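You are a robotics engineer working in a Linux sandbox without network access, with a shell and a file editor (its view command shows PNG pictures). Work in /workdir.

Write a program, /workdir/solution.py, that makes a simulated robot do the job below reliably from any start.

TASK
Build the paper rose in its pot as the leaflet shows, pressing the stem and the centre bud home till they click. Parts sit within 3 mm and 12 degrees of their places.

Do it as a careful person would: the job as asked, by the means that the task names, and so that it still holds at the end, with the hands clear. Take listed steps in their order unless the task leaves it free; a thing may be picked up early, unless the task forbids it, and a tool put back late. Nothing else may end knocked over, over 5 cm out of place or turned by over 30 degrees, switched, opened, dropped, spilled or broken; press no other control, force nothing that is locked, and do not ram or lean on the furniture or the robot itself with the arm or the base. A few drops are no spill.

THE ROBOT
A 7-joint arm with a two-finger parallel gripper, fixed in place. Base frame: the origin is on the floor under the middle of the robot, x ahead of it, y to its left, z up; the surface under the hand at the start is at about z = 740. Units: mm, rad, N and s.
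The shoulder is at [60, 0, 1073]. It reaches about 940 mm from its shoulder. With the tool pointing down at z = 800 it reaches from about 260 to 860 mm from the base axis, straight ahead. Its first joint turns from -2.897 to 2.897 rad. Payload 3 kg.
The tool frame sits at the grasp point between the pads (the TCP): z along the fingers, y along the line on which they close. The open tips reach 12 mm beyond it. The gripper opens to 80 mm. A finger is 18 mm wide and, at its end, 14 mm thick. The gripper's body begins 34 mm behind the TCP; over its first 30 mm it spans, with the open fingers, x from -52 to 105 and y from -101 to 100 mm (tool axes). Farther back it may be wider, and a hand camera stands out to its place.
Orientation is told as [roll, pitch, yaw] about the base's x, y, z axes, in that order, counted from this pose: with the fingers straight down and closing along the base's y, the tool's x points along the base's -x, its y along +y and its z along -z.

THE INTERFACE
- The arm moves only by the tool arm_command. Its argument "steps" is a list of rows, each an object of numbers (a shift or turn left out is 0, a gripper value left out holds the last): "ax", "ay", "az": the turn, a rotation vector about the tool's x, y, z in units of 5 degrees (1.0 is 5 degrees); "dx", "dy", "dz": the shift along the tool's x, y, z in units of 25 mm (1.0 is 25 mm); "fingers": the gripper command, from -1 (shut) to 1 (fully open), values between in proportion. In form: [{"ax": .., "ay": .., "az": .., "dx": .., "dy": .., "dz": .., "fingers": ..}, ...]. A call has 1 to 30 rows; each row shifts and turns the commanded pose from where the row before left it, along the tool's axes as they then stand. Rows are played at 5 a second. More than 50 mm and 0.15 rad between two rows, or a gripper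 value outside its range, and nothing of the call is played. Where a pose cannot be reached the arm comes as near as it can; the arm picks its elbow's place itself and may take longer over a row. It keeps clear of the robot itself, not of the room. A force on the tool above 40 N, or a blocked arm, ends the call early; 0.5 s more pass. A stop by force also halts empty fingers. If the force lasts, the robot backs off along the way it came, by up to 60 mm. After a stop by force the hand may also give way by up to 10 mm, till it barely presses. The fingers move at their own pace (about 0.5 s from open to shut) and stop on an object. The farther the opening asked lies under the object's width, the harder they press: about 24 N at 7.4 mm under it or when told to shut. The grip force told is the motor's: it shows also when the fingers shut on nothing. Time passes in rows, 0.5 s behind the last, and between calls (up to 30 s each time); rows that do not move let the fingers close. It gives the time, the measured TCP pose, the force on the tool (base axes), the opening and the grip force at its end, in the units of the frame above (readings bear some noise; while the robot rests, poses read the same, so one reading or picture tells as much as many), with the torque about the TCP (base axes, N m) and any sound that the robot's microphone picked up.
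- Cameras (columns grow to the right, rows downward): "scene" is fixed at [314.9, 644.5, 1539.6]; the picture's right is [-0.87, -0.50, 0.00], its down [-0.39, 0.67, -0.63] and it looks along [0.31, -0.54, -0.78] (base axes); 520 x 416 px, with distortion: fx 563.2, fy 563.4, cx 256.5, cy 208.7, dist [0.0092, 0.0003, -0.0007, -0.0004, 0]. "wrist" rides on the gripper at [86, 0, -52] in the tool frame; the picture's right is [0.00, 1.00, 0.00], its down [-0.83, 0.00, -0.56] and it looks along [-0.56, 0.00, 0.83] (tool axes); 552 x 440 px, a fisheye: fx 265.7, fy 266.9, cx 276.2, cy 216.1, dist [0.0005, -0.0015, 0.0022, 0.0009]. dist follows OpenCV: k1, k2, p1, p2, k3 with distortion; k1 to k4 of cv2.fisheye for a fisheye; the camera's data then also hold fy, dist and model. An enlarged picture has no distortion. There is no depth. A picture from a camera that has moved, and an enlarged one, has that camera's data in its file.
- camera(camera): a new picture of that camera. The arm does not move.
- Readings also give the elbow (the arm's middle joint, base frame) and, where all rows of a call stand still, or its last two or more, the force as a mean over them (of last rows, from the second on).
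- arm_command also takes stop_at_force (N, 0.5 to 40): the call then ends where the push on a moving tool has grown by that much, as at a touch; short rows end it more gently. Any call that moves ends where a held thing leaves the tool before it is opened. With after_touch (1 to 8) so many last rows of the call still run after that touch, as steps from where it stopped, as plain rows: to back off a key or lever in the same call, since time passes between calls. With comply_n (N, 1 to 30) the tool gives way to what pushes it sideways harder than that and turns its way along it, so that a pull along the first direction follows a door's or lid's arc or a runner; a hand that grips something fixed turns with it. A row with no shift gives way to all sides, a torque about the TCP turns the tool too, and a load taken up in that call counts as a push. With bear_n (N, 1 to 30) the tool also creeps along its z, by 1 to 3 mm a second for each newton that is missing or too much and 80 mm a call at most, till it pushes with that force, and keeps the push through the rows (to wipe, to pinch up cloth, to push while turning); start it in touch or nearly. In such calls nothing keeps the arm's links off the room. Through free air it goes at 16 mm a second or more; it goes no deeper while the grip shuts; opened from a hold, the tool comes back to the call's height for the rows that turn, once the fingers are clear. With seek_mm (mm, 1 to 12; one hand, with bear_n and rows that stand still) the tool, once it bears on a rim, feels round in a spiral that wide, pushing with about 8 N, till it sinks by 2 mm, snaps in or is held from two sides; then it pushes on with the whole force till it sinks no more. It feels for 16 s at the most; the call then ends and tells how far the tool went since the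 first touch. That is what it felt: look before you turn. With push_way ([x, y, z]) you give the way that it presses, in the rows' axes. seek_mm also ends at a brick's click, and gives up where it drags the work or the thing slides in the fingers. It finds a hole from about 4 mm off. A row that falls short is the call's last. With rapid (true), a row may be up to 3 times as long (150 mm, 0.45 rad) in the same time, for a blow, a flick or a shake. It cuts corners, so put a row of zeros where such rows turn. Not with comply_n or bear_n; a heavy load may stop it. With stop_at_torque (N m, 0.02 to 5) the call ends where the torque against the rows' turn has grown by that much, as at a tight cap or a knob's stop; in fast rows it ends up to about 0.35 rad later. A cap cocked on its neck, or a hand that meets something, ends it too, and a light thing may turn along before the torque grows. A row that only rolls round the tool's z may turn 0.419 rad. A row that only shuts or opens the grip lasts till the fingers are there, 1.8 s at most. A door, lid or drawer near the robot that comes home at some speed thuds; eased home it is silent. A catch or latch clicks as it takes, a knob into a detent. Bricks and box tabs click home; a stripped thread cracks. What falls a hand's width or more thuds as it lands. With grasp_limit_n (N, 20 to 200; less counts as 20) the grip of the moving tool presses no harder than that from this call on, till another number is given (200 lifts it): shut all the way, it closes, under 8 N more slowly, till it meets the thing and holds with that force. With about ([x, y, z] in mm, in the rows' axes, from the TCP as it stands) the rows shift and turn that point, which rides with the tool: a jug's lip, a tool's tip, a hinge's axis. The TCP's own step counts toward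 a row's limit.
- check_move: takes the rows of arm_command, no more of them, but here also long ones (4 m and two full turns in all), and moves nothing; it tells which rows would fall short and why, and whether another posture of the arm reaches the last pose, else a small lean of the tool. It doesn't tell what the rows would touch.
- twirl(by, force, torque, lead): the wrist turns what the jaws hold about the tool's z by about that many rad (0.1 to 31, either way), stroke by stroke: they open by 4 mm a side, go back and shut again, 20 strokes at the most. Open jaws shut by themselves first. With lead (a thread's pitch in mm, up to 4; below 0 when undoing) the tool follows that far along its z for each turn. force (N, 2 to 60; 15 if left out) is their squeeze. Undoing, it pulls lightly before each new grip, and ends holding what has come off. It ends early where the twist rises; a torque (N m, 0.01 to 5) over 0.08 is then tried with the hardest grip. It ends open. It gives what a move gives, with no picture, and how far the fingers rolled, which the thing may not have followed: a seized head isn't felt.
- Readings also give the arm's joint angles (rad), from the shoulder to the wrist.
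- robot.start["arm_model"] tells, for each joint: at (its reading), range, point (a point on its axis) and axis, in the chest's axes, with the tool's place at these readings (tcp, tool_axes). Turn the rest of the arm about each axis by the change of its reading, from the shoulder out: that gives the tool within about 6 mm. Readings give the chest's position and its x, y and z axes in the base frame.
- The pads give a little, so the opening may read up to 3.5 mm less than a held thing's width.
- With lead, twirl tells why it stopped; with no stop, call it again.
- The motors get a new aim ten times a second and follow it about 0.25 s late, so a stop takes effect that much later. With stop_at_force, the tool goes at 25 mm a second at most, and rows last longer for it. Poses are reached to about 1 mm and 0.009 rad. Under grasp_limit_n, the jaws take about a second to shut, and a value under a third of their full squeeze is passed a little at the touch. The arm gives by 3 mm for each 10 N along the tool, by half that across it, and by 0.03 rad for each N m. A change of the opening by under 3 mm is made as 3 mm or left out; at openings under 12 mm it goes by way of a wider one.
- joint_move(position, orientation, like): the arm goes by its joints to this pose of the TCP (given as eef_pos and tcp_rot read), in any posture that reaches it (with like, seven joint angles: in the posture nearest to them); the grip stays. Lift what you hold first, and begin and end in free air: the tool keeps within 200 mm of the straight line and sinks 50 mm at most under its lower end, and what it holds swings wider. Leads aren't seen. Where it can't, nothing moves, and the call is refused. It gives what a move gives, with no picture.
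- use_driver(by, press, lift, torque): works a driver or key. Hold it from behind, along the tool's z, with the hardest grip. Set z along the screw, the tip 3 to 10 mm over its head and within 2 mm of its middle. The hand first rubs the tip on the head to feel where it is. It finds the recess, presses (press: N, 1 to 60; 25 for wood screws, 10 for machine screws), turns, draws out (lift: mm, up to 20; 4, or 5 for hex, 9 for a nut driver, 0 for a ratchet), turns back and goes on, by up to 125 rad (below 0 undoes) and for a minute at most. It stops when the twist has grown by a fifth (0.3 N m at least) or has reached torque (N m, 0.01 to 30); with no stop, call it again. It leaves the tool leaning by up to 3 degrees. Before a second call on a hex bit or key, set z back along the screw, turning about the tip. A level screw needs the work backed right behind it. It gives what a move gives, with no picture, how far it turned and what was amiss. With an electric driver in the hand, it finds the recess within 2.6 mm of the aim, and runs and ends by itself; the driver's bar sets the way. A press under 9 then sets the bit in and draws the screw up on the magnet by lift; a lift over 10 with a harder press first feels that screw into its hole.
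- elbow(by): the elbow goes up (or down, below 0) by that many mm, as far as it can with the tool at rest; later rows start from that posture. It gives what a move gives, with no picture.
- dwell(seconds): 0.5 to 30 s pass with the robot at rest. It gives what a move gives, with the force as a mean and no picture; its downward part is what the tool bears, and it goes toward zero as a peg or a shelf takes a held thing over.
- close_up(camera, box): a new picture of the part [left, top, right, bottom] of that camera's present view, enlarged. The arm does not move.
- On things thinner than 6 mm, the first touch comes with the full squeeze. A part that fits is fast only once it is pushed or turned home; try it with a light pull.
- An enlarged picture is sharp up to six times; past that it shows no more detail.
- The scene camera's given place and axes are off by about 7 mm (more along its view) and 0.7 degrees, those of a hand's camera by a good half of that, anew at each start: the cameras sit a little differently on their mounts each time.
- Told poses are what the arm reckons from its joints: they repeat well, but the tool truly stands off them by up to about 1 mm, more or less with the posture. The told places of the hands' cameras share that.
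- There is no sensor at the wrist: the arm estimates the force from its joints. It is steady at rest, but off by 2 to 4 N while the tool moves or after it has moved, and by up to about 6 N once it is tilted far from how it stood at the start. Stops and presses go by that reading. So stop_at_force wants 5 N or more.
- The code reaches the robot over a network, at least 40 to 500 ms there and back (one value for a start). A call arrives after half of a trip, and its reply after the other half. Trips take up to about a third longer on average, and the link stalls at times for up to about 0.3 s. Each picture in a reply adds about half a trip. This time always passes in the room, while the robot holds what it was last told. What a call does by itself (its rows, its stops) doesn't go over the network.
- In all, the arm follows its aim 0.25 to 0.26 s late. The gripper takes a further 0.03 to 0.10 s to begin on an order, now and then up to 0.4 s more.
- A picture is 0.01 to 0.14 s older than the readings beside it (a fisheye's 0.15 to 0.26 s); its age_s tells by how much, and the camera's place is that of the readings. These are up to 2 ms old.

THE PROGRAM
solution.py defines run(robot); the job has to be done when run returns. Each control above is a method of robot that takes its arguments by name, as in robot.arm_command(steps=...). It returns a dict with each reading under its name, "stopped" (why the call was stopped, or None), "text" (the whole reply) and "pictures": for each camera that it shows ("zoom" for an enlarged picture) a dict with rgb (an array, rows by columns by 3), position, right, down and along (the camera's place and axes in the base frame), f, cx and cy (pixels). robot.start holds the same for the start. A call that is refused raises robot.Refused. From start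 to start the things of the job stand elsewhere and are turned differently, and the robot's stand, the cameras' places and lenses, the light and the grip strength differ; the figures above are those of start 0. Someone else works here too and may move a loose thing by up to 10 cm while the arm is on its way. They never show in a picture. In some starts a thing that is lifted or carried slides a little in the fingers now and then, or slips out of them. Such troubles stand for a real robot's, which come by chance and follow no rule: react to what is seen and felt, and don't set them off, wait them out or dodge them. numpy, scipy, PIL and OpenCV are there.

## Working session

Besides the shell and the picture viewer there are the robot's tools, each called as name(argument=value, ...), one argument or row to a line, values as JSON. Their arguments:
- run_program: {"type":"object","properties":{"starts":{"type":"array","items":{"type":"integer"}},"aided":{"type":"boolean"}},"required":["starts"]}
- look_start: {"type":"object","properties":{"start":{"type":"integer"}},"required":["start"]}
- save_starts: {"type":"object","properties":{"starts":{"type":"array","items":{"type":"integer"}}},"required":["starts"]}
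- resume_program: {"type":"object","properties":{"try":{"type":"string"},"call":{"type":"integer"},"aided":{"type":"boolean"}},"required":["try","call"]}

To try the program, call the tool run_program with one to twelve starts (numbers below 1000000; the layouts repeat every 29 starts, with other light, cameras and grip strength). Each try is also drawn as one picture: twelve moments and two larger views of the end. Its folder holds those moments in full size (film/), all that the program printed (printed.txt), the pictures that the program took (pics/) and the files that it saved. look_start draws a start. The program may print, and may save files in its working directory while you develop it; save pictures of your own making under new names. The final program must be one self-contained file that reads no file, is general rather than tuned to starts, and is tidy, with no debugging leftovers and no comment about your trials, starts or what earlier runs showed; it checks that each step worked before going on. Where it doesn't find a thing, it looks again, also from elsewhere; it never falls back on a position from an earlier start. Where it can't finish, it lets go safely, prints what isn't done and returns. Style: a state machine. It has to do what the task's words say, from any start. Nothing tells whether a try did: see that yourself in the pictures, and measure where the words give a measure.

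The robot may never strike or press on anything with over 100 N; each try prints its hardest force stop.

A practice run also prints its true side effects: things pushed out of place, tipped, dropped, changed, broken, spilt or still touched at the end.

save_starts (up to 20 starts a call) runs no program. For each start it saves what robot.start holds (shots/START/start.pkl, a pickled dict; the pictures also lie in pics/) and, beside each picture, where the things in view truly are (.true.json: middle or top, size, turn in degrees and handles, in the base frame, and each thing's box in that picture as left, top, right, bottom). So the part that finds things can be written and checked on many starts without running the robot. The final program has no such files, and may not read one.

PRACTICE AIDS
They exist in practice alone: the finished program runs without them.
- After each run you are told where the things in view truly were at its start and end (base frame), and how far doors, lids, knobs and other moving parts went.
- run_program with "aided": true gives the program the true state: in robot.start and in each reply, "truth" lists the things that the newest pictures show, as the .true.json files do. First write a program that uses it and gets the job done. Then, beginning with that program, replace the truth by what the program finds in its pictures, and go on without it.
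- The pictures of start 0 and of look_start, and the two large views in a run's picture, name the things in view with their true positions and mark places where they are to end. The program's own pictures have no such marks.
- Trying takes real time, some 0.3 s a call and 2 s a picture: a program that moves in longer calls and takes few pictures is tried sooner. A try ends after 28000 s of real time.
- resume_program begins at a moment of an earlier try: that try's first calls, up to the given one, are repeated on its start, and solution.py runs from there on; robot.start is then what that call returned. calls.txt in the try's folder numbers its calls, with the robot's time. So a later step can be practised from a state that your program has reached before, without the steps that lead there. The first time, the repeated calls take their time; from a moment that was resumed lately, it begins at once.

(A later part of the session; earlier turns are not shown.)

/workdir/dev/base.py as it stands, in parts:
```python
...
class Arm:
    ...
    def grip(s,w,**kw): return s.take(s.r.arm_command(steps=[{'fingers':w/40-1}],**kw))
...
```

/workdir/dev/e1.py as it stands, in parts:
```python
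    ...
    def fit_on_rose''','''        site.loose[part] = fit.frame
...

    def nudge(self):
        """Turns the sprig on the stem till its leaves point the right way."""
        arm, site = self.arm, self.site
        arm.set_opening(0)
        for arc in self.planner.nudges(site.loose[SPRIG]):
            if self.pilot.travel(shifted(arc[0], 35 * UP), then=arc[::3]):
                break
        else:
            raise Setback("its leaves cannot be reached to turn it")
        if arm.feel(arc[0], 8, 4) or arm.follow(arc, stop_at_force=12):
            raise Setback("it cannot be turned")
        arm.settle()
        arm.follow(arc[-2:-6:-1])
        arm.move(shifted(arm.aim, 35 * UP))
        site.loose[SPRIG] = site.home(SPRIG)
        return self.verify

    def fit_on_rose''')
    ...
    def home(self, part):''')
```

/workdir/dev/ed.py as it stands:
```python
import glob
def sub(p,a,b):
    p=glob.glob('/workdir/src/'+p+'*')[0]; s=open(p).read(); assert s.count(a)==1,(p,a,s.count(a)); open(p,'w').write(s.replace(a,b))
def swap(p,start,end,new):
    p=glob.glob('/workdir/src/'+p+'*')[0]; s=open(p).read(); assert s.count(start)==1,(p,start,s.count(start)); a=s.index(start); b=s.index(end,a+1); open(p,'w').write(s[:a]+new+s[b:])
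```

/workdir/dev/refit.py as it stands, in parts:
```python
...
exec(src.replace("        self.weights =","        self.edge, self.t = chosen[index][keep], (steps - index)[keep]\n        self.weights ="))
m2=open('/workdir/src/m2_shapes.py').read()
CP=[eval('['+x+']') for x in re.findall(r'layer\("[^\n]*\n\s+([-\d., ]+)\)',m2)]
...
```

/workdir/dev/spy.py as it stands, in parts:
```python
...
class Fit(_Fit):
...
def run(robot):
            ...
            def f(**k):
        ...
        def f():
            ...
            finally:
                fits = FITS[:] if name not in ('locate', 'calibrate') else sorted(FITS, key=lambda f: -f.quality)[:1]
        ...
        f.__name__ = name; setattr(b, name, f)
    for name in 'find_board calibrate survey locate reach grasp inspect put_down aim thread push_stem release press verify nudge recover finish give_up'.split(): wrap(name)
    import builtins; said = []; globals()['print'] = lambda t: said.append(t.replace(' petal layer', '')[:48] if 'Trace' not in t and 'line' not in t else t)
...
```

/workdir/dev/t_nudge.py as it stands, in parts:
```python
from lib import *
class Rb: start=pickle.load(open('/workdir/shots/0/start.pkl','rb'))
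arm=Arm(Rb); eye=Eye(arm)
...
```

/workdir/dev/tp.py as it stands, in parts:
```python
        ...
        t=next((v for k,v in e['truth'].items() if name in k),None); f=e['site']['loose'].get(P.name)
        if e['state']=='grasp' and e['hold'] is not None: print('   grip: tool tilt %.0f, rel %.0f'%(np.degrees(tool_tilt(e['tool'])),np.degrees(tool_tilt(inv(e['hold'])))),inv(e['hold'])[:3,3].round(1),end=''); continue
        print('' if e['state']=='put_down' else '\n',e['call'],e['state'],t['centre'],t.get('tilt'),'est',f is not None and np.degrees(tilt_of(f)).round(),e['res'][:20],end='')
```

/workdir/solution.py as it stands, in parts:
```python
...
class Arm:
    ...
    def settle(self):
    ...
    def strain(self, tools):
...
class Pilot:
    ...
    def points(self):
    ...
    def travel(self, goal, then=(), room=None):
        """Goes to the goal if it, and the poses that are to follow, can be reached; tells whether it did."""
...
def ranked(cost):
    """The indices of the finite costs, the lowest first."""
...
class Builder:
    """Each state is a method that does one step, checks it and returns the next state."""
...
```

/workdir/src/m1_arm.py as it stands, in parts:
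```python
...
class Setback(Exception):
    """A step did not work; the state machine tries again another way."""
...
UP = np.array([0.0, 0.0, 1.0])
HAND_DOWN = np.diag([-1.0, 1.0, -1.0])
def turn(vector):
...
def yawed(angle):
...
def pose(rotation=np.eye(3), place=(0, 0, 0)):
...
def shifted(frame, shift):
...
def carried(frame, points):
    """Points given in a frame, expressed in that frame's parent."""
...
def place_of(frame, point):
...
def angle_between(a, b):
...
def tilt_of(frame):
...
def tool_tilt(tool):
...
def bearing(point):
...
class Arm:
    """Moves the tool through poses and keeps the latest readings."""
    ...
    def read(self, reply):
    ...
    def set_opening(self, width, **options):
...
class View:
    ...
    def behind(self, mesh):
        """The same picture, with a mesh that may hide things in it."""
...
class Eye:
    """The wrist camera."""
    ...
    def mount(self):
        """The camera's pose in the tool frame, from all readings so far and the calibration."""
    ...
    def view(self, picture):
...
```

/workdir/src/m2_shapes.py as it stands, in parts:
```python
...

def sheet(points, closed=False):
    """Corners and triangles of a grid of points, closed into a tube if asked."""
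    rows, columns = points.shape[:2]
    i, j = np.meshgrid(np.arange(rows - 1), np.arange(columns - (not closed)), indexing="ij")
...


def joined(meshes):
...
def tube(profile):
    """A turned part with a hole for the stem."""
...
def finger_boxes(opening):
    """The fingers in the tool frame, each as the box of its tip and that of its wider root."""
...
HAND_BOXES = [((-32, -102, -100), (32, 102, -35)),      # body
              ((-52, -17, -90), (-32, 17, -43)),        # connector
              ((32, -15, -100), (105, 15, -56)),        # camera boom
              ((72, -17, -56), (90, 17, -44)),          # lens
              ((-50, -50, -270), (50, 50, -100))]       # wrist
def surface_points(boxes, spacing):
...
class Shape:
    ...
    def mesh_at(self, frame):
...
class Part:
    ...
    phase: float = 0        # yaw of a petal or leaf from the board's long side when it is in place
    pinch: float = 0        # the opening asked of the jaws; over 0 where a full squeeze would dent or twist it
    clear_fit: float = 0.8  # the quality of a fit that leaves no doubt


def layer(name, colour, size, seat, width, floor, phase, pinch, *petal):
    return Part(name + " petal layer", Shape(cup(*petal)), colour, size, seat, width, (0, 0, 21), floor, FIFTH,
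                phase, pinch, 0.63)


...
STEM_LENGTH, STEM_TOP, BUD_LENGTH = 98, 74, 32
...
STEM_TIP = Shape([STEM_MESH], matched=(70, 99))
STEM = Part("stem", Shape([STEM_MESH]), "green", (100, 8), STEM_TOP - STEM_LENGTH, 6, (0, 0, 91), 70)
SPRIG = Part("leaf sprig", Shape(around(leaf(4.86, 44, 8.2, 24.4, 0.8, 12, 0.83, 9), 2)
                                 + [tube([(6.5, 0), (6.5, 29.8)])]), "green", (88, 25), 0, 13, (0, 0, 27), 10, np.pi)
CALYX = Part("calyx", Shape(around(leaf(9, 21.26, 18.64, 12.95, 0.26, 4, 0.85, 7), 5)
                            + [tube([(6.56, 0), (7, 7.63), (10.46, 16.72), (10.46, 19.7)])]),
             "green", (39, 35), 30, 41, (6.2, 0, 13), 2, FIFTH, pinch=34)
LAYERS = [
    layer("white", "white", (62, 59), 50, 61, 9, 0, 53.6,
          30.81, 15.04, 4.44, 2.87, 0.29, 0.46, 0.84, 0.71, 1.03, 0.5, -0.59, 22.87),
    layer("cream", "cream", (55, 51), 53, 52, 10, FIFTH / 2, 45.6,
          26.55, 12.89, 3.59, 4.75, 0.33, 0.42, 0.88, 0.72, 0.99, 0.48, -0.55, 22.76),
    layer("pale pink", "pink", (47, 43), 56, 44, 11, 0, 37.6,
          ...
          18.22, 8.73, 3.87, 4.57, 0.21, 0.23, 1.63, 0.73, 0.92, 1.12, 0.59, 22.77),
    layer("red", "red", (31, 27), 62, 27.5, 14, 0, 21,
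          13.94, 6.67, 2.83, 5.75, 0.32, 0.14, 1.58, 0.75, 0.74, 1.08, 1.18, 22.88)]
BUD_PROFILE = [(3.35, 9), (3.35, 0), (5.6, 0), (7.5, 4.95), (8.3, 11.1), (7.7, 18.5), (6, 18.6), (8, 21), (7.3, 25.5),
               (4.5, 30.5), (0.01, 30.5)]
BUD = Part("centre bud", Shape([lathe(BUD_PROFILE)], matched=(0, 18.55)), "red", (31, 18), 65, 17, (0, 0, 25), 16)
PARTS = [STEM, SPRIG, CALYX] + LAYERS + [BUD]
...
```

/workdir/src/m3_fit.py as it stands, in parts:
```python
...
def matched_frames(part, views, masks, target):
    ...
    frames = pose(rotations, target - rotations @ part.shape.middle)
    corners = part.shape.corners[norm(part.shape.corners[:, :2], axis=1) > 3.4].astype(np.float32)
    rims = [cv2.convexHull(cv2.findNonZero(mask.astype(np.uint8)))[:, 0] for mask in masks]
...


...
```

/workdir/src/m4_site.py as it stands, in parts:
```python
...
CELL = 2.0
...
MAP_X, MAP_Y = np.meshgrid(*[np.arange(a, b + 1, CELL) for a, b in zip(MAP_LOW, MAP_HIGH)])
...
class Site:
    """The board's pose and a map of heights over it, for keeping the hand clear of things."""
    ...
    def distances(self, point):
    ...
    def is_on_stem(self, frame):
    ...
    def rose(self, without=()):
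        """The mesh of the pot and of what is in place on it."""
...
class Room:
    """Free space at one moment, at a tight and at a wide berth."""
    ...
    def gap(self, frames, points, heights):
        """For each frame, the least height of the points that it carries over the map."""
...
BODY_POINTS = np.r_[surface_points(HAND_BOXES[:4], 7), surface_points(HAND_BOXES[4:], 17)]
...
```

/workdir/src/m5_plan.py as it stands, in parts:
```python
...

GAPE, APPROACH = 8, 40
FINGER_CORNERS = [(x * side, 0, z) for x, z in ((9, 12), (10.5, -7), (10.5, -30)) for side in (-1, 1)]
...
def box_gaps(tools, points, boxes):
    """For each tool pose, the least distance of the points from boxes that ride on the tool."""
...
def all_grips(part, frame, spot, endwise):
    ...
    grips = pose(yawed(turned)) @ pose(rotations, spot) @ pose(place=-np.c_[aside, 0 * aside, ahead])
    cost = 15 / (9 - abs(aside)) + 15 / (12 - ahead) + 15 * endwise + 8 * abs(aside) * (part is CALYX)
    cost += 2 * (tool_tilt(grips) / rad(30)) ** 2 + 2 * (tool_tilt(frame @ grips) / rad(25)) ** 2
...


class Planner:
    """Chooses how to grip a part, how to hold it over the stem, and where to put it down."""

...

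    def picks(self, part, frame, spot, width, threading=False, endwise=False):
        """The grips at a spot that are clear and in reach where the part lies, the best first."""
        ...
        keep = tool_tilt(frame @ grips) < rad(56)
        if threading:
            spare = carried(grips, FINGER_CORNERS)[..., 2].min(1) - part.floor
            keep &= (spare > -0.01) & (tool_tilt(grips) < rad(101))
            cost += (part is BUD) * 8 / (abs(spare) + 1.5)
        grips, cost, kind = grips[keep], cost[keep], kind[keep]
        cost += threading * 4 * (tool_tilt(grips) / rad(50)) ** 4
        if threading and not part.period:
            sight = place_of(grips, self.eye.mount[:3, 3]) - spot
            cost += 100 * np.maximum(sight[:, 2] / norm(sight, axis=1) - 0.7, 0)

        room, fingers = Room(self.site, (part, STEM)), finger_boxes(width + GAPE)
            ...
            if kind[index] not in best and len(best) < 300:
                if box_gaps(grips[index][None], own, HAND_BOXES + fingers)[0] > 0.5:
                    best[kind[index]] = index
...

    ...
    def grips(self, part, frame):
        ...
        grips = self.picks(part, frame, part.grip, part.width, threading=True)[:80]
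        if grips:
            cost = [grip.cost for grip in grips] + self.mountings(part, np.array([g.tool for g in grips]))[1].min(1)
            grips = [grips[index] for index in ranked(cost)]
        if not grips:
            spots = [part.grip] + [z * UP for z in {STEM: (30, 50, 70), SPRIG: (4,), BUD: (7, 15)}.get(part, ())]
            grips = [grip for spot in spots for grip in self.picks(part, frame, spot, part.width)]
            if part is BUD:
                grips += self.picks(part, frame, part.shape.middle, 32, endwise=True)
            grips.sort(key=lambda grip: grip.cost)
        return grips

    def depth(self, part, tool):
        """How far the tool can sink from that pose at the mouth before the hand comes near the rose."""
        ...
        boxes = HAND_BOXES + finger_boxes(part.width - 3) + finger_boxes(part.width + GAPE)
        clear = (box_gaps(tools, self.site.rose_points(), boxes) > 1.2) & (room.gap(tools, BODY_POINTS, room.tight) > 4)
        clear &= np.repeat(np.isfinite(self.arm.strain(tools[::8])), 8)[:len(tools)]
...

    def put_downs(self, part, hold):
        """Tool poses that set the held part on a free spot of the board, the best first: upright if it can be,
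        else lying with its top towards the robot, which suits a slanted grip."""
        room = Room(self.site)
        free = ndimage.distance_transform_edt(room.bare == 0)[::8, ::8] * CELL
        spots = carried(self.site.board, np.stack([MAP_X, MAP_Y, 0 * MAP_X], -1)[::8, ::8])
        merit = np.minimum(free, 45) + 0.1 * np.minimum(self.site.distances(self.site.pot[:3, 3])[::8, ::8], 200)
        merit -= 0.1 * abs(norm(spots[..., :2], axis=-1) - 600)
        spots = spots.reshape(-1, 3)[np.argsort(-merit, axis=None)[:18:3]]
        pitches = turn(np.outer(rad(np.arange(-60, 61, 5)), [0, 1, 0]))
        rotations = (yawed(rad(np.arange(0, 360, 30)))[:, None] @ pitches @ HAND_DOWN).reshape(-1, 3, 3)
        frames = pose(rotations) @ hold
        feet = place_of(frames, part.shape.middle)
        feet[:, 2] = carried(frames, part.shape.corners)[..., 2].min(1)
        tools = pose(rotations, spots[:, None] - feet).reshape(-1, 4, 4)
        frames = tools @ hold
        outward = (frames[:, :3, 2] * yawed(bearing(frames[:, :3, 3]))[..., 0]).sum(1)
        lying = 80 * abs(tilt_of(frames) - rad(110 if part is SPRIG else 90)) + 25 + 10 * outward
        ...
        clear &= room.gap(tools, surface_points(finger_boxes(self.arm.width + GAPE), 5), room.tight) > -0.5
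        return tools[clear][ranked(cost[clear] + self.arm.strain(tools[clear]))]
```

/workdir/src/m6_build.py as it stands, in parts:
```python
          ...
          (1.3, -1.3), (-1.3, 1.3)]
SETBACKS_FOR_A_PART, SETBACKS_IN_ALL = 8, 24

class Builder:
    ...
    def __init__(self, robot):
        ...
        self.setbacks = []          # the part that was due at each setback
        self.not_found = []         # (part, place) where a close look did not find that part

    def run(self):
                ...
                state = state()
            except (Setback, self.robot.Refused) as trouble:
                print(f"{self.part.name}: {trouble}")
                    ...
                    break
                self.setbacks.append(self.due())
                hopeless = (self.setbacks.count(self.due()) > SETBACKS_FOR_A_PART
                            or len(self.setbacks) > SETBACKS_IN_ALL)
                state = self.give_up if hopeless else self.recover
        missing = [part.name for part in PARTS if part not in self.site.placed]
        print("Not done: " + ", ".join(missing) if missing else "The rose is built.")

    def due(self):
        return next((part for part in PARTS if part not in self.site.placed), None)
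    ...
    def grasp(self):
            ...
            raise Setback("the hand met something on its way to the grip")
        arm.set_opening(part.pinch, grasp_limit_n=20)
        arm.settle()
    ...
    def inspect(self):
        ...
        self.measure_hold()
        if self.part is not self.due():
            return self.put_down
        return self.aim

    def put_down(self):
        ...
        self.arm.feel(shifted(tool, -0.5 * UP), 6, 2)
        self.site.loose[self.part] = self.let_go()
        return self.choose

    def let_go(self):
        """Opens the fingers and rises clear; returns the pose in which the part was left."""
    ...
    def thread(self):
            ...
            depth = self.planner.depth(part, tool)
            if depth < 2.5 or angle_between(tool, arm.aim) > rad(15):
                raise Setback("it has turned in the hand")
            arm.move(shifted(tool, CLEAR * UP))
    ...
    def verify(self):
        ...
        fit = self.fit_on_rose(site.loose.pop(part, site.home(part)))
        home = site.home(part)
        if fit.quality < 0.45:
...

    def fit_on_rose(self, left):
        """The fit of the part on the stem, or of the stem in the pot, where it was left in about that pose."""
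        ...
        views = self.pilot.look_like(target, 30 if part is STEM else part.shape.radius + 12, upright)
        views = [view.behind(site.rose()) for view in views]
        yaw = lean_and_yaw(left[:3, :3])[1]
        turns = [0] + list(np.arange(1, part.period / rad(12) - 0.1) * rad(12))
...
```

```bash
cd /workdir/dev; cat > e2.py <<'EOF'
from ed import *
# pinch as a depth; other grips as part data
sub('m2','''    pinch: float = 0        # the opening asked of the jaws; over 0 where a full squeeze would dent or twist it
''','''    pinch: float = 20       # the jaws are asked to close this far under its width; less where it dents or twists
    lifts: tuple = ()       # heights on its axis, with their widths, at which it can also be lifted
''')
sub('m2','''                phase, pinch, 0.63)''','''                phase, pinch, ((16, width),), 0.63)''')
sub('m2','''STEM_TOP - STEM_LENGTH, 6, (0, 0, 91), 70)''','''STEM_TOP - STEM_LENGTH, 6, (0, 0, 91), 70,
            lifts=((30, 6), (50, 6), (70, 6)))''')
sub('m2''','''                                 + [tube([(6.5, 0), (6.5, 29.8)])]), "green", (88, 25), 0, 13, (0, 0, 27), 10, np.pi)''',
'''                                 + [tube([(6.5, 0), (6.5, 29.8)])]),
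             "green", (88, 25), 0, 13, (0, 0, 27), 10, np.pi, lifts=((4, 13),))''')
sub('m2','FIFTH, pinch=34)','FIFTH, pinch=7, lifts=((3, 14),))')
for a,b in (('53.6','7.4'),('45.6','6.4'),('37.6','6.4'),('29.5','6')): sub('m2',', %s,\n'%a,', %s,\n'%b)
sub('m2','14, 0, 21,\n','14, 0, 6.5,\n')
sub('m2','''65, 17, (0, 0, 25), 16)''','''65, 17, (0, 0, 25), 16,
           lifts=((7, 17), (15, 17)))''')
sub('m6','arm.set_opening(part.pinch, grasp_limit_n=20)','arm.set_opening(self.grip.width - part.pinch, grasp_limit_n=20)')
sub('m5','8 * abs(aside) * (part is CALYX)','8 * abs(aside) * (spot[0] > 0)')
sub('m5','''        if threading and not part.period:
            sight = place_of(grips, self.eye.mount[:3, 3]) - spot
            cost += 100 * np.maximum(sight[:, 2] / norm(sight, axis=1) - 0.7, 0)
''','''        if threading:
            end_on = self.end_on(part, grips)
            cost += np.where(end_on < END_ON - 0.04, 100 * np.maximum(end_on - 0.7, 0), np.inf)
''')
sub('m5','''                if box_gaps(grips[index][None], own, HAND_BOXES + fingers)[0] > 0.5:''','''                if box_gaps(grips[index][None], own, HAND_BOXES + fingers + finger_boxes(width + 2.5))[0] > 0.5:''')
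sub('m5','''    def picks(self, part''','''    def end_on(self, part, grips):
        """How nearly the camera looks along a held round part (a cosine); from there its tilt cannot be told."""
        sight = place_of(grips, self.eye.mount[:3, 3]) - part.grip
        return sight[..., 2] / norm(sight, axis=-1) * (not part.period)

    def picks(self, part''')
sub('m5','GAPE, APPROACH = 8, 40','GAPE, APPROACH, END_ON = 8, 40, 0.88')
swap('m5','''        if not grips:
            spots''','''    def depth(''','''        if grips:
            return grips
        spots = [(part.grip, part.width)] + [(height * UP, width) for height, width in part.lifts]
        grips = [grip for spot, width in spots for grip in self.picks(part, frame, spot, width)]
        if part is BUD:
            grips += self.picks(part, frame, part.shape.middle, 32, endwise=True)
        return sorted(grips, key=lambda grip: grip.cost + restings(part, inv(grip.tool), grip.width)[1].min())

''')
swap('m5','''    def put_downs(self''','''        return tools[clear][ranked''','''    def put_downs(self, part, hold):
        """Tool poses that set the held part on a free spot of the board, the best first. A part that is to lie
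        points its top at the robot, which suits a slanted grip."""
        room = Room(self.site)
        free = ndimage.distance_transform_edt(room.bare == 0)[::8, ::8] * CELL
        spots = carried(self.site.board, np.stack([MAP_X, MAP_Y, 0 * MAP_X], -1)[::8, ::8])
        merit = np.minimum(free, 45) + 0.1 * np.minimum(self.site.distances(self.site.pot[:3, 3])[::8, ::8], 200)
        merit -= 0.1 * abs(norm(spots[..., :2], axis=-1) - 600)
        spots = spots.reshape(-1, 3)[np.argsort(-merit, axis=None)[:18:3]]
        tools, cost = restings(part, hold, self.arm.width)
        places = pose(yawed(rad(np.arange(0, 360, 30))), spots[:, None]).reshape(-1, 1, 4, 4)
        tools, cost = (places @ tools).reshape(-1, 4, 4), np.tile(cost, len(places))
        frames = tools @ hold
        cost += 10 * (frames[:, :3, 2] * yawed(bearing(frames[:, :3, 3]))[..., 0]).sum(1)
        clear = np.isfinite(cost) & (room.gap(tools, BODY_POINTS, room.tight) > 4)
        clear &= room.gap(tools, surface_points(finger_boxes(self.arm.width + GAPE), 5), room.tight) > -0.5
''')
sub('m5','''class Planner:''','''def restings(part, hold, width):
    """Tool poses, pitched in steps, that set a held part on a level floor at the origin, and how poor each is for
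    the next grip: it is best upright, and failing that lying. To get a part off its head, it may fall a little."""
    tools = pose(turn(np.outer(rad(np.arange(-60, 61, 5)), [0, 1, 0])) @ HAND_DOWN)
    frames = tools @ hold
    feet = place_of(frames, part.shape.middle)
    feet[:, 2] = carried(frames, part.shape.corners)[..., 2].min(1)
    body, fingers = [carried(tools, np.concatenate([list(product(*zip(*box))) for box in boxes]))[..., 2].min(1)
                     for boxes in (HAND_BOXES, finger_boxes(width))]
    fall = np.maximum(feet[:, 2] - np.minimum(body - 5, fingers), 0)
    tilt = tilt_of(frames)
    if part in LAYERS or part is CALYX:
        cost = 80 * tilt + 300 * np.maximum(tilt - rad(75), 0)
    else:
        lying = 80 * abs(tilt - rad(110 if part is SPRIG else 90)) + 25
        cost = lying if part is STEM else np.minimum(80 * tilt, lying)
    cost += 5 * tool_tilt(tools) + np.where(fall < 12, 1.5 * fall, np.inf)
    return shifted(tools, fall[:, None] * UP - feet), cost


class Planner:''')
sub('m5','boxes) > 1.2) &','boxes) > 0.6) &')
sub('m6','''        if self.part is not self.due():
            return self.put_down
''','''        if self.part is not self.due() or self.planner.end_on(self.part, inv(self.hold)) > END_ON:
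            return self.put_down
''')
sub('m6','''            if depth < 2.5 or angle_between(tool, arm.aim) > rad(15):
                raise Setback("it has turned in the hand")''','''            if depth < 2.5 or angle_between(tool, arm.aim) > rad(15):
                raise Setback("it has shifted in the hand")''')
swap('m6','''                self.setbacks.append(self.due())''','''        missing =''','''                self.setbacks.append(self.due())
                state = self.give_up if self.is_hopeless() else self.recover
''')
sub('m6','''    def due(self):''','''    def is_hopeless(self):
        tries = self.setbacks + self.put_aside
        return tries.count(self.due()) > TRIES_FOR_A_PART or len(tries) > TRIES_IN_ALL

    def due(self):''')
sub('m6','SETBACKS_FOR_A_PART, SETBACKS_IN_ALL = 8, 24','TRIES_FOR_A_PART, TRIES_IN_ALL = 14, 45')
sub('m6','''        self.not_found = [] ''','''        self.put_aside = []         # the part at each time that one was put down for a new grip
        self.not_found = [] ''')
sub('m6','''        self.site.loose[self.part] = self.let_go()
        return self.choose''','''        self.site.loose[self.part] = self.let_go()
        self.put_aside.append(self.part)
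        return self.give_up if self.is_hopeless() else self.choose''')
# check of the last layer before the bud is pressed
sub('m6','''        if part is BUD:
            return self.press
        fit = self.fit_on_rose(site.loose.pop(part, site.home(part)))
''','''        if part is BUD:
            return self.review
        fit = self.fit_on_rose(part, site.loose.pop(part, site.home(part)))
''')
sub('m6','''    def nudge(self):''','''    def review(self):
        """Makes sure that the last layer is still in its seat before the bud is pressed; else the bud comes off."""
        site, last = self.site, LAYERS[-1]
        site.loose[BUD] = shifted(site.home(BUD), 4 * UP)
        fit = self.fit_on_rose(last, site.placed.pop(last))
        if fit.quality < 0.4:
            return self.reach
        site.placed[last] = fit.frame
        return self.press

    def nudge(self):''')
swap('m6','''    def fit_on_rose(self, left):''','''        home = site.home''','''    def fit_on_rose(self, part, left):
        """The fit of the part on the stem, or of the stem in the pot, where it was left in about that pose."""
        site = self.site
''')
sub('m6','''        views = [view.behind(site.rose()) for view in views]
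        yaw =''','''        others = [other.shape.mesh_at(frame) for other, frame in site.loose.items() if site.is_on_stem(frame)]
        views = [view.behind(joined([site.rose()] + others)) for view in views]
        yaw =''')
EOF
python e2.py; sed -i 's/verify nudge recover/verify review nudge recover/' spy.py
cat > t_flip.py <<'EOF'
from lib import *
class Rb: start=pickle.load(open('/workdir/shots/0/start.pkl','rb'))
arm=Arm(Rb); eye=Eye(arm)
L=pickle.load(open('/workdir/runs/029_start10/log.pkl','rb'))
e=next(e for e in L if e['call']==242)
s=Site(e['site']['board']); N={p.name:p for p in PARTS}
s.leaflet=e['site']['leaflet']; s.clutter=e['site']['clutter']; s.loose={N[k]:v for k,v in e['site']['loose'].items()}; s.placed={N[k]:v for k,v in e['site']['placed'].items()}
P=Planner(arm,eye,s); at=s.loose.pop(CALYX)[:3,3]
for p in PARTS[1:]:
  for tilt,yaw in ((180,0),(180,50),(90,0),(90,120),(90,240)) if p is not BUD else ((90,0),(90,60),(90,120),(90,180),(90,240),(90,300)):
    if tilt==90 and p not in (BUD,LAYERS[-1]): continue
    R=yawed(rad(yaw))@turn([rad(tilt),0,0]); f=pose(R,at); f[2,3]+=s.board[2,3]-carried(f,p.shape.corners)[:,2].min()
    old=s.loose.get(p); s.loose[p]=f; t=time.time(); g=P.grips(p,f); t=time.time()-t; del s.loose[p]
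    if g:
        n=len(g); g=g[0]; arm.width=g.width; T=P.put_downs(p,inv(g.tool))
        F=T[0]@inv(g.tool)
        print(p.name[:6],tilt,yaw,n,'pick %.0f'%(np.degrees(tool_tilt(f@g.tool))*np.sign((f@g.tool)[2,0])),'rel %.0f'%np.degrees(tool_tilt(g.tool)),'w',g.width,'place %.0f'%(np.degrees(tool_tilt(T[0]))*np.sign(T[0][2,0])),'-> %.0f'%np.degrees(tilt_of(F)),'fall %.1f'%(carried(F,p.shape.corners)[:,2].min()-s.board[2,3]),'%.1fs'%t, 'endon %.2f'%P.end_on(p,g.tool))
    else: print(p.name,tilt,'none')
    if old is not None: s.loose[p]=old
EOF
OMP_NUM_THREADS=1 python t_flip.py
```

```text
leaf s 180 0 97 pick 50 rel 130 w 13 place -20 -> 110 fall 0.0 6.8s endon -0.00
leaf s 180 50 96 pick 45 rel 135 w 13 place -25 -> 110 fall -0.0 5.8s endon -0.00
calyx 180 0 376 pick 55 rel 125 w 14 place -40 -> 85 fall 1.6 3.5s endon -0.00
calyx 180 50 351 pick 55 rel 125 w 14 place -40 -> 85 fall 1.6 2.1s endon -0.00
white  180 0 71 pick 50 rel 130 w 61 place -45 -> 85 fall 5.3 1.4s endon -0.00
white  180 50 64 pick 50 rel 130 w 61 place -45 -> 85 fall 5.2 1.4s endon -0.00
cream  180 0 70 pick 50 rel 130 w 52 place -45 -> 85 fall 9.3 1.3s endon -0.00
cream  180 50 67 pick 50 rel 130 w 52 place -45 -> 85 fall 9.3 2.2s endon -0.00
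pale p 180 0 70 pick -35 rel 145 w 44 place 60 -> 85 fall 4.8 2.2s endon -0.00
pale p 180 50 66 pick -35 rel 145 w 44 place 60 -> 85 fall 4.8 2.1s endon -0.00
deep p 180 0 71 pick -35 rel 145 w 35.5 place 60 -> 85 fall 8.9 2.1s endon -0.00
deep p 180 50 66 pick -35 rel 145 w 35.5 place 60 -> 85 fall 8.9 2.2s endon -0.00
red pe 180 0 73 pick 50 rel 130 w 27.5 place -40 -> 90 fall 11.8 2.3s endon -0.00
red pe 180 50 64 pick 50 rel 130 w 27.5 place -40 -> 90 fall 10.5 2.2s endon -0.00
red pe 90 0 57 pick 26 rel 65 w 27.5 place -40 -> 25 fall 0.0 0.9s endon -0.00
red pe 90 120 64 pick 35 rel 55 w 27.5 place -40 -> 15 fall 0.0 0.8s endon -0.00
red pe 90 240 47 pick 35 rel 55 w 27.5 place -40 -> 15 fall 0.0 0.7s endon -0.00
centre 90 0 15 pick 20 rel 70 w 17 place 20 -> 90 fall 0.0 0.5s endon -0.56
centre 90 60 17 pick 25 rel 65 w 17 place 25 -> 90 fall 0.0 0.4s endon -0.48
centre 90 120 18 pick 30 rel 60 w 17 place 30 -> 90 fall 0.0 0.4s endon -0.41
centre 90 180 18 pick 35 rel 55 w 17 place 35 -> 90 fall 0.0 0.6s endon -0.34
centre 90 240 234 pick 45 rel 45 w 17 place -40 -> 5 fall 0.6 2.0s endon -0.20
centre 90 300 178 pick 10 rel 80 w 17 place 10 -> 90 fall 0.0 1.3s endon -0.78
```

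```bash
cd /workdir/dev; cat > e3.py <<'EOF'
from ed import *
sub('m5','''        cost = 80 * tilt + 300 * np.maximum(tilt - rad(75), 0)''','''        cost = 80 * tilt + 300 * np.maximum(tilt - rad(75 if part is CALYX else 95), 0)''')
sub('m5','np.where(fall < 12, 1.5','np.where(fall < 15, 1.5')
EOF
python e3.py
cat > sab.py <<'EOF'


# ---- development: lets chosen parts fall on purpose, to practise recovery
_inspect = Builder.inspect; FELL = set()
def inspect(self):
    if self.part in FELL or self.part.name[:2] not in FALL: return _inspect(self)
    FELL.add(self.part); rnd = np.random.default_rng(int(self.site.board[0, 3] * 100) + len(FELL))
    spot = self.planner.put_downs(self.part, self.hold)[0][:3, 3].copy(); spot[2] = self.site.board[2, 3] + 78
    R = (yawed(rad(np.arange(0, 360, 20)))[:, None] @ turn(np.outer(rad([-105, -95, -85, -70]), [0, 1, 0])) @ HAND_DOWN).reshape(-1, 3, 3)
    R = np.r_[R, (yawed(rad(np.arange(0, 360, 20)))[:, None] @ turn(np.outer(rad([105, 95, 85, 70]), [0, 1, 0])) @ HAND_DOWN).reshape(-1, 3, 3)]
    T = pose(R, spot); room = Room(self.site)
    c = self.arm.strain(T) - 30 * tilt_of(T @ self.hold) + np.where(room.gap(T, self.pilot.points(), room.wide) > 5, 0, np.inf) + rnd.random(len(T))
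    for t in T[ranked(c)[:8]]:
        if self.pilot.travel(t): break
    self.arm.set_opening(self.grip.width + GAPE); self.arm.settle()
    raise Setback("SAB %.0f" % np.degrees(tilt_of(self.arm.tool @ self.hold)))
Builder.inspect = inspect
EOF
cat > ../mk.sh <<'EOF'
#!/bin/bash
cd /workdir; cat src/m[1-6]*.py > solution.py
if [ "$1" = sab ]; then cat dev/sab.py >> solution.py; echo "FALL = '$2'.split()" >> solution.py; fi
[ "$1" = final ] || cat dev/spy.py >> solution.py; python -m py_compile solution.py && wc -l solution.py
EOF
../mk.sh sab "st le ca wh cr pa de re ce"
```

```text
1971 solution.py
```

run_program(
  starts=[18,19,21,22],
  aided=true,
)

```text
start 18: the program ran to its end; ended at 127 s after 123 calls; force stops 0; side effects: none; picture: runs/030_start18/film.png
truly, at the start (base frame, mm): leaf sprig middle [780.0, 339.0, 764.0], turned -81.0 degrees; green calyx middle [653.0, 488.0, 750.0], turned 14.0 degrees; white petal layer middle [581.0, -146.0, 760.0], turned 56.0 degrees; cream petal layer middle [571.0, 448.0, 757.0], turned -4.0 degrees; pale pink petal layer middle [570.0, 166.0, 760.0], turned 28.0 degrees; deep pink petal layer middle [459.0, 63.0, 751.0], turned 53.0 degrees; red petal layer middle [656.0, -69.0, 760.0], turned -101.0 degrees; rose stem middle [737.0, 245.0, 798.0], turned -90.0 degrees; centre bud middle [660.0, 209.0, 757.0], turned 8.0 degrees
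truly, at the end (base frame, mm): leaf sprig middle [780.0, 339.0, 764.0], turned -81.0 degrees; green calyx middle [653.0, 488.0, 750.0], turned 14.0 degrees; white petal layer middle [581.0, -146.0, 760.0], turned 56.0 degrees; cream petal layer middle [571.0, 448.0, 757.0], turned -4.0 degrees; pale pink petal layer middle [570.0, 166.0, 760.0], turned 28.0 degrees; deep pink petal layer middle [459.0, 63.0, 751.0], turned 53.0 degrees; red petal layer middle [656.0, -69.0, 760.0], turned -101.0 degrees; rose stem middle [508.0, -3.0, 748.0], turned -114.0 degrees; centre bud middle [660.0, 209.0, 757.0], turned 8.0 degrees; rose project board middle [667.0, 140.0, 754.0], turned -90.0 degrees; plaster-filled flower pot middle [707.0, 140.0, 774.0], turned -90.0 degrees; rose leaflet middle [921.0, 83.0, 873.0], turned -87.0 degrees
stem: SAB 81; stem: it is not where it was expected; ()
  File "solution.py", line 1956, in f
    r = m(); res = ''; return r
  File "solution.py", line 1572, in locate
    fit = pose_on_table(part, views, site.tint, target, site.levels(target, part.shape.radius))
  File "solution.py", line 741, in pose_on_table
    frames, misfit = matched_frames(part, views, masks, target)
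                     ~~~~~~~~~~~~~~^^^^^^^^^^^^^^^^^^^^^^^^^^^^
  File "solution.py", line 702, in matched_frames
    errors.append(((outmost * ways).sum(1) - (ways @ flipped(pixels)).max(2)) / scale)
                                             ~~~~~~~~~~~~~~~~~~~~~~~~~~~~^^^
    return umr_maximum(a, axis, None, out, keepdims, initial, where)
ValueError: zero-size array to reduction operation maximum which has no identity

start 19: the program ran to its end; ended at 158 s after 126 calls; force stops 0; side effects: none; picture: runs/030_start19/film.png
truly, at the start (base frame, mm): leaf sprig middle [472.0, 660.0, 764.0], turned -67.0 degrees; green calyx middle [408.0, 335.0, 750.0], turned 168.0 degrees; white petal layer middle [743.0, 288.0, 760.0], turned -172.0 degrees; cream petal layer middle [571.0, 467.0, 760.0], turned -136.0 degrees; pale pink petal layer middle [596.0, 158.0, 751.0], turned 53.0 degrees; deep pink petal layer middle [644.0, 203.0, 760.0], turned -165.0 degrees; red petal layer middle [810.0, 143.0, 752.0], turned 52.0 degrees; rose stem middle [595.0, 518.0, 798.0], turned -45.0 degrees; centre bud middle [569.0, 373.0, 757.0], turned -119.0 degrees
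truly, at the end (base frame, mm): leaf sprig middle [472.0, 660.0, 764.0], turned -67.0 degrees; green calyx middle [408.0, 335.0, 750.0], turned 168.0 degrees; white petal layer middle [743.0, 288.0, 760.0], turned -172.0 degrees; cream petal layer middle [571.0, 467.0, 760.0], turned -136.0 degrees; pale pink petal layer middle [596.0, 158.0, 751.0], turned 53.0 degrees; deep pink petal layer middle [644.0, 203.0, 760.0], turned -165.0 degrees; red petal layer middle [810.0, 143.0, 752.0], turned 52.0 degrees; rose stem middle [408.0, 486.0, 752.0], turned 110.0 degrees; centre bud middle [570.0, 372.0, 757.0], turned -38.0 degrees; plaster-filled flower pot middle [648.0, 422.0, 774.0], turned -45.0 degrees; rose project board middle [620.0, 394.0, 754.0], turned -45.0 degrees; rose leaflet middle [856.0, 549.0, 873.0], turned -46.0 degrees
stem: SAB 95; stem: it is not where it was expected; ()
  File "solution.py", line 1956, in f
    r = m(); res = ''; return r
  File "solution.py", line 1572, in locate
    fit = pose_on_table(part, views, site.tint, target, site.levels(target, part.shape.radius))
  File "solution.py", line 741, in pose_on_table
    frames, misfit = matched_frames(part, views, masks, target)
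                     ~~~~~~~~~~~~~~^^^^^^^^^^^^^^^^^^^^^^^^^^^^
  File "solution.py", line 702, in matched_frames
    errors.append(((outmost * ways).sum(1) - (ways @ flipped(pixels)).max(2)) / scale)
                                             ~~~~~~~~~~~~~~~~~~~~~~~~~~~~^^^
    return umr_maximum(a, axis, None, out, keepdims, initial, where)
ValueError: zero-size array to reduction operation maximum which has no identity

start 21: the program ran to its end; ended at 138 s after 123 calls; force stops 0; side effects: none; picture: runs/030_start21/film.png
truly, at the start (base frame, mm): leaf sprig middle [637.0, 123.0, 764.0], turned 77.0 degrees; green calyx middle [544.0, 418.0, 759.0], turned 54.0 degrees; white petal layer middle [529.0, 5.0, 757.0], turned 116.0 degrees; cream petal layer middle [617.0, 557.0, 754.0], turned 114.0 degrees; pale pink petal layer middle [765.0, 28.0, 760.0], turned 154.0 degrees; deep pink petal layer middle [749.0, 128.0, 760.0], turned 104.0 degrees; red petal layer middle [540.0, 122.0, 760.0], turned -117.0 degrees; rose stem middle [737.0, 345.0, 798.0], turned -90.0 degrees; centre bud middle [608.0, 243.0, 757.0], turned -130.0 degrees
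truly, at the end (base frame, mm): leaf sprig middle [637.0, 123.0, 764.0], turned 77.0 degrees; green calyx middle [544.0, 418.0, 759.0], turned 54.0 degrees; white petal layer middle [529.0, 5.0, 757.0], turned 116.0 degrees; cream petal layer middle [617.0, 557.0, 754.0], turned 114.0 degrees; pale pink petal layer middle [765.0, 28.0, 760.0], turned 154.0 degrees; deep pink petal layer middle [749.0, 128.0, 760.0], turned 104.0 degrees; red petal layer middle [540.0, 122.0, 760.0], turned -117.0 degrees; rose stem middle [590.0, 53.0, 752.0], turned 70.0 degrees; centre bud middle [609.0, 242.0, 757.0], turned -46.0 degrees; plaster-filled flower pot middle [707.0, 240.0, 774.0], turned -90.0 degrees; rose project board middle [667.0, 240.0, 754.0], turned -90.0 degrees; rose leaflet middle [951.0, 198.0, 873.0], turned -95.0 degrees; floral cloth middle [794.0, -275.0, 766.0], its own corners [[837.0, -319.0, 740.0], [747.0, -413.0, 758.0], [662.0, -195.0, 740.0], [809.0, -93.0, 740.0]], 29% lying open
stem: SAB 95; stem: it is not where it was expected; ()
  File "solution.py", line 1956, in f
    r = m(); res = ''; return r
  File "solution.py", line 1572, in locate
    fit = pose_on_table(part, views, site.tint, target, site.levels(target, part.shape.radius))
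  File "solution.py", line 741, in pose_on_table
    frames, misfit = matched_frames(part, views, masks, target)
                     ~~~~~~~~~~~~~~^^^^^^^^^^^^^^^^^^^^^^^^^^^^
  File "solution.py", line 702, in matched_frames
    errors.append(((outmost * ways).sum(1) - (ways @ flipped(pixels)).max(2)) / scale)
                                             ~~~~~~~~~~~~~~~~~~~~~~~~~~~~^^^
    return umr_maximum(a, axis, None, out, keepdims, initial, where)
ValueError: zero-size array to reduction operation maximum which has no identity

start 22: the program ran to its end; ended at 129 s after 122 calls; force stops 0; side effects: none; picture: runs/030_start22/film.png
truly, at the start (base frame, mm): leaf sprig middle [549.0, 363.0, 764.0], turned -97.0 degrees; green calyx middle [580.0, 214.0, 759.0], turned 28.0 degrees; white petal layer middle [525.0, -71.0, 756.0], turned -129.0 degrees; cream petal layer middle [654.0, 349.0, 760.0], turned 60.0 degrees; pale pink petal layer middle [756.0, -38.0, 760.0], turned 44.0 degrees; deep pink petal layer middle [579.0, -206.0, 760.0], turned 39.0 degrees; red petal layer middle [649.0, -174.0, 760.0], turned 50.0 degrees; rose stem middle [737.0, 195.0, 798.0], turned -90.0 degrees; centre bud middle [634.0, 142.0, 757.0], turned 3.0 degrees
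truly, at the end (base frame, mm): leaf sprig middle [549.0, 363.0, 764.0], turned -97.0 degrees; green calyx middle [580.0, 214.0, 759.0], turned 28.0 degrees; white petal layer middle [525.0, -71.0, 756.0], turned -129.0 degrees; cream petal layer middle [654.0, 349.0, 760.0], turned 60.0 degrees; pale pink petal layer middle [756.0, -38.0, 760.0], turned 44.0 degrees; deep pink petal layer middle [579.0, -206.0, 760.0], turned 39.0 degrees; red petal layer middle [649.0, -174.0, 760.0], turned 50.0 degrees; rose stem middle [568.0, -9.0, 752.0], turned 30.0 degrees; centre bud middle [634.0, 140.0, 757.0], turned -82.0 degrees; plaster-filled flower pot middle [707.0, 90.0, 774.0], turned -90.0 degrees; rose project board middle [667.0, 90.0, 754.0], turned -90.0 degrees; rose leaflet middle [940.0, 42.0, 873.0], turned -96.0 degrees
stem: SAB 95; stem: it is not where it was expected; ()
  File "solution.py", line 1956, in f
    r = m(); res = ''; return r
  File "solution.py", line 1572, in locate
    fit = pose_on_table(part, views, site.tint, target, site.levels(target, part.shape.radius))
  File "solution.py", line 741, in pose_on_table
    frames, misfit = matched_frames(part, views, masks, target)
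                     ~~~~~~~~~~~~~~^^^^^^^^^^^^^^^^^^^^^^^^^^^^
  File "solution.py", line 702, in matched_frames
    errors.append(((outmost * ways).sum(1) - (ways @ flipped(pixels)).max(2)) / scale)
                                             ~~~~~~~~~~~~~~~~~~~~~~~~~~~~^^^
    return umr_maximum(a, axis, None, out, keepdims, initial, where)
ValueError: zero-size array to reduction operation maximum which has no identity
```

```bash
cd /workdir/dev; cat > e4.py <<'EOF'
from ed import *
sub('m3','''    corners = part.shape.corners[norm(part.shape.corners[:, :2], axis=1) > 3.4].astype(np.float32)''','''    corners = part.shape.corners[abs(norm(part.shape.corners[:, :2], axis=1) - BORE) > 0.01].astype(np.float32)''')
s=open('/workdir/src/m2_shapes.py').read().replace('(3.35, ','(BORE, ').replace('''shapes

def sheet''','''shapes

BORE = 3.35     # the radius of the hole by which a part goes on the stem


def sheet''',1); open('/workdir/src/m2_shapes.py','w').write(s)
sub('m6','''            except (Setback, self.robot.Refused) as trouble:''','''            except (Setback, self.robot.Refused, ValueError, LookupError, cv2.error) as trouble:''')
EOF
python e4.py; ../mk.sh sab "st le ca wh cr pa de re ce"; grep -n BORE ../src/*.py | cut -c1-150
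```

```text
1974 solution.py
../src/m2_shapes.py:5:BORE = 3.35     # the radius of the hole by which a part goes on the stem
../src/m2_shapes.py:55:    return around(petal, 5) + [lathe([(BORE, 0), (disc, 0), (disc, 2.5), (BORE, 2.5), (BORE, 0)])]
../src/m2_shapes.py:60:    return lathe([(BORE, 0)] + profile + [(BORE, profile[-1][1]), (BORE, 0)])
../src/m2_shapes.py:163:BUD_PROFILE = [(BORE, 9), (BORE, 0), (5.6, 0), (7.5, 4.95), (8.3, 11.1), (7.7, 18.5), (6, 18.6), (8, 21), (7.3, 25.5),
../src/m3_fit.py:176:    corners = part.shape.corners[abs(norm(part.shape.corners[:, :2], axis=1) - BORE) > 0.01].astype(np.float32)
```

run_program(
  starts=[18,19,21,22],
  aided=true,
)

```text
start 18: the program ran to its end; ended at 1165 s after 1054 calls; force stops 0; side effects: none; picture: runs/031_start18/film.png
truly, at the start (base frame, mm): leaf sprig middle [780.0, 339.0, 764.0], turned -81.0 degrees; green calyx middle [653.0, 488.0, 750.0], turned 14.0 degrees; white petal layer middle [581.0, -146.0, 760.0], turned 56.0 degrees; cream petal layer middle [571.0, 448.0, 757.0], turned -4.0 degrees; pale pink petal layer middle [570.0, 166.0, 760.0], turned 28.0 degrees; deep pink petal layer middle [459.0, 63.0, 751.0], turned 53.0 degrees; red petal layer middle [656.0, -69.0, 760.0], turned -101.0 degrees; rose stem middle [737.0, 245.0, 798.0], turned -90.0 degrees; centre bud middle [660.0, 209.0, 757.0], turned 8.0 degrees
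truly, at the end (base frame, mm): leaf sprig middle [706.0, 140.0, 814.0], turned 97.0 degrees; white petal layer middle [707.0, 140.0, 860.0], turned -18.0 degrees; cream petal layer middle [706.0, 140.0, 863.0], turned -91.0 degrees; pale pink petal layer middle [707.0, 140.0, 866.0], turned -162.0 degrees; deep pink petal layer middle [707.0, 140.0, 869.0], turned -90.0 degrees; red petal layer middle [707.0, 140.0, 872.0], turned 126.0 degrees; centre bud middle [707.0, 140.0, 880.0], turned -154.0 degrees; plaster-filled flower pot middle [707.0, 140.0, 774.0], turned -90.0 degrees; rose project board middle [667.0, 140.0, 754.0], turned -90.0 degrees; rose leaflet middle [921.0, 83.0, 873.0], turned -87.0 degrees
stem: SAB 81; stem: it is not where it was expected; leaf sprig: SAB 86; calyx: SAB 85; white: SAB 95; cream: SAB 115; pale pink: SAB 95; deep pink: SAB 90; red: SAB 95; centre bud: SAB 54; The rose is built.

start 19: the program ran to its end; ended at 1765 s after 1378 calls; force stops 0; side effects: none; picture: runs/031_start19/film.png
truly, at the start (base frame, mm): leaf sprig middle [472.0, 660.0, 764.0], turned -67.0 degrees; green calyx middle [408.0, 335.0, 750.0], turned 168.0 degrees; white petal layer middle [743.0, 288.0, 760.0], turned -172.0 degrees; cream petal layer middle [571.0, 467.0, 760.0], turned -136.0 degrees; pale pink petal layer middle [596.0, 158.0, 751.0], turned 53.0 degrees; deep pink petal layer middle [644.0, 203.0, 760.0], turned -165.0 degrees; red petal layer middle [810.0, 143.0, 752.0], turned 52.0 degrees; rose stem middle [595.0, 518.0, 798.0], turned -45.0 degrees; centre bud middle [569.0, 373.0, 757.0], turned -119.0 degrees
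truly, at the end (base frame, mm): leaf sprig middle [649.0, 421.0, 814.0], turned -51.0 degrees; white petal layer middle [649.0, 422.0, 860.0], turned -119.0 degrees; cream petal layer middle [648.0, 421.0, 863.0], turned 29.0 degrees; pale pink petal layer middle [649.0, 421.0, 866.0], turned 98.0 degrees; deep pink petal layer middle [649.0, 422.0, 869.0], turned -45.0 degrees; red petal layer middle [649.0, 421.0, 872.0], turned -118.0 degrees; centre bud middle [649.0, 421.0, 880.0], turned 101.0 degrees; plaster-filled flower pot middle [649.0, 421.0, 774.0], turned -45.0 degrees; rose project board middle [621.0, 393.0, 754.0], turned -45.0 degrees; rose leaflet middle [856.0, 549.0, 873.0], turned -46.0 degrees
stem: SAB 95; stem: it is not where it was expected; stem: the place where it goes on cannot be made ; stem: the place where it goes on cannot be made ; stem: the place where it goes on cannot be made ; leaf sprig: SAB 100; calyx: a move ended early: stopped in row 3: the; calyx: SAB 120; calyx: it is not where it was expected; white: SAB 95; white: it has shifted in the hand; cream: it has moved; cream: SAB 95; pale pink: SAB 90; deep pink: SAB 95; red: SAB 125; centre bud: SAB 175; The rose is built.

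start 21: the program ran to its end; ended at 1789 s after 1514 calls; force stops 0; side effects: none; picture: runs/031_start21/film.png
truly, at the start (base frame, mm): leaf sprig middle [637.0, 123.0, 764.0], turned 77.0 degrees; green calyx middle [544.0, 418.0, 759.0], turned 54.0 degrees; white petal layer middle [529.0, 5.0, 757.0], turned 116.0 degrees; cream petal layer middle [617.0, 557.0, 754.0], turned 114.0 degrees; pale pink petal layer middle [765.0, 28.0, 760.0], turned 154.0 degrees; deep pink petal layer middle [749.0, 128.0, 760.0], turned 104.0 degrees; red petal layer middle [540.0, 122.0, 760.0], turned -117.0 degrees; rose stem middle [737.0, 345.0, 798.0], turned -90.0 degrees; centre bud middle [608.0, 243.0, 757.0], turned -130.0 degrees
truly, at the end (base frame, mm): leaf sprig middle [707.0, 241.0, 814.0], turned -90.0 degrees; green calyx middle [707.0, 239.0, 839.0], turned -90.0 degrees; white petal layer middle [707.0, 241.0, 860.0], turned -165.0 degrees; cream petal layer middle [707.0, 241.0, 863.0], turned 124.0 degrees; pale pink petal layer middle [707.0, 241.0, 866.0], turned -19.0 degrees; deep pink petal layer middle [707.0, 241.0, 869.0], turned -163.0 degrees; red petal layer middle [707.0, 241.0, 872.0], turned -162.0 degrees; centre bud middle [707.0, 241.0, 880.0], turned -138.0 degrees; plaster-filled flower pot middle [707.0, 241.0, 774.0], turned -90.0 degrees; rose project board middle [667.0, 240.0, 754.0], turned -90.0 degrees; rose leaflet middle [951.0, 198.0, 873.0], turned -95.0 degrees
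stem: SAB 95; stem: it is not where it was expected; stem: it is not where it was expected; leaf sprig: SAB 96; calyx: a move ended early: the held thing left t; calyx: it has shifted in the hand; calyx: it has shifted in the hand; calyx: a move ended early: stopped in row 5: the; white: SAB 70; cream: SAB 115; pale pink: SAB 100; deep pink: SAB 95; red: SAB 94; centre bud: SAB 175; centre bud: a move ended early: the held thing l; centre bud: a move ended early: the held thing l; The rose is built.

start 22: the program ran to its end; ended at 1681 s after 1509 calls; force stops 0; side effects: none; picture: runs/031_start22/film.png
truly, at the start (base frame, mm): leaf sprig middle [549.0, 363.0, 764.0], turned -97.0 degrees; green calyx middle [580.0, 214.0, 759.0], turned 28.0 degrees; white petal layer middle [525.0, -71.0, 756.0], turned -129.0 degrees; cream petal layer middle [654.0, 349.0, 760.0], turned 60.0 degrees; pale pink petal layer middle [756.0, -38.0, 760.0], turned 44.0 degrees; deep pink petal layer middle [579.0, -206.0, 760.0], turned 39.0 degrees; red petal layer middle [649.0, -174.0, 760.0], turned 50.0 degrees; rose stem middle [737.0, 195.0, 798.0], turned -90.0 degrees; centre bud middle [634.0, 142.0, 757.0], turned 3.0 degrees
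truly, at the end (base frame, mm): leaf sprig middle [707.0, 90.0, 814.0], turned -91.0 degrees; green calyx middle [706.0, 92.0, 839.0], turned 126.0 degrees; white petal layer middle [707.0, 90.0, 860.0], turned 55.0 degrees; cream petal layer middle [707.0, 90.0, 863.0], turned 127.0 degrees; pale pink petal layer middle [707.0, 90.0, 866.0], turned -162.0 degrees; deep pink petal layer middle [707.0, 90.0, 869.0], turned -162.0 degrees; red petal layer middle [707.0, 90.0, 872.0], turned 125.0 degrees; centre bud middle [707.0, 90.0, 879.0], turned -151.0 degrees; plaster-filled flower pot middle [707.0, 90.0, 774.0], turned -90.0 degrees; rose project board middle [667.0, 90.0, 754.0], turned -90.0 degrees; rose leaflet middle [940.0, 42.0, 873.0], turned -96.0 degrees
stem: SAB 95; stem: it is not where it was expected; stem: the hand met something on its way to the g; stem: it does not go on; leaf sprig: SAB 95; calyx: SAB 95; calyx: it is not where it was expected; calyx: the fingers did not close on it as they s; white: SAB 79; cream: SAB 95; pale pink: SAB 94; deep pink: SAB 95; red: SAB 95; centre bud: SAB 155; The rose is built.
```

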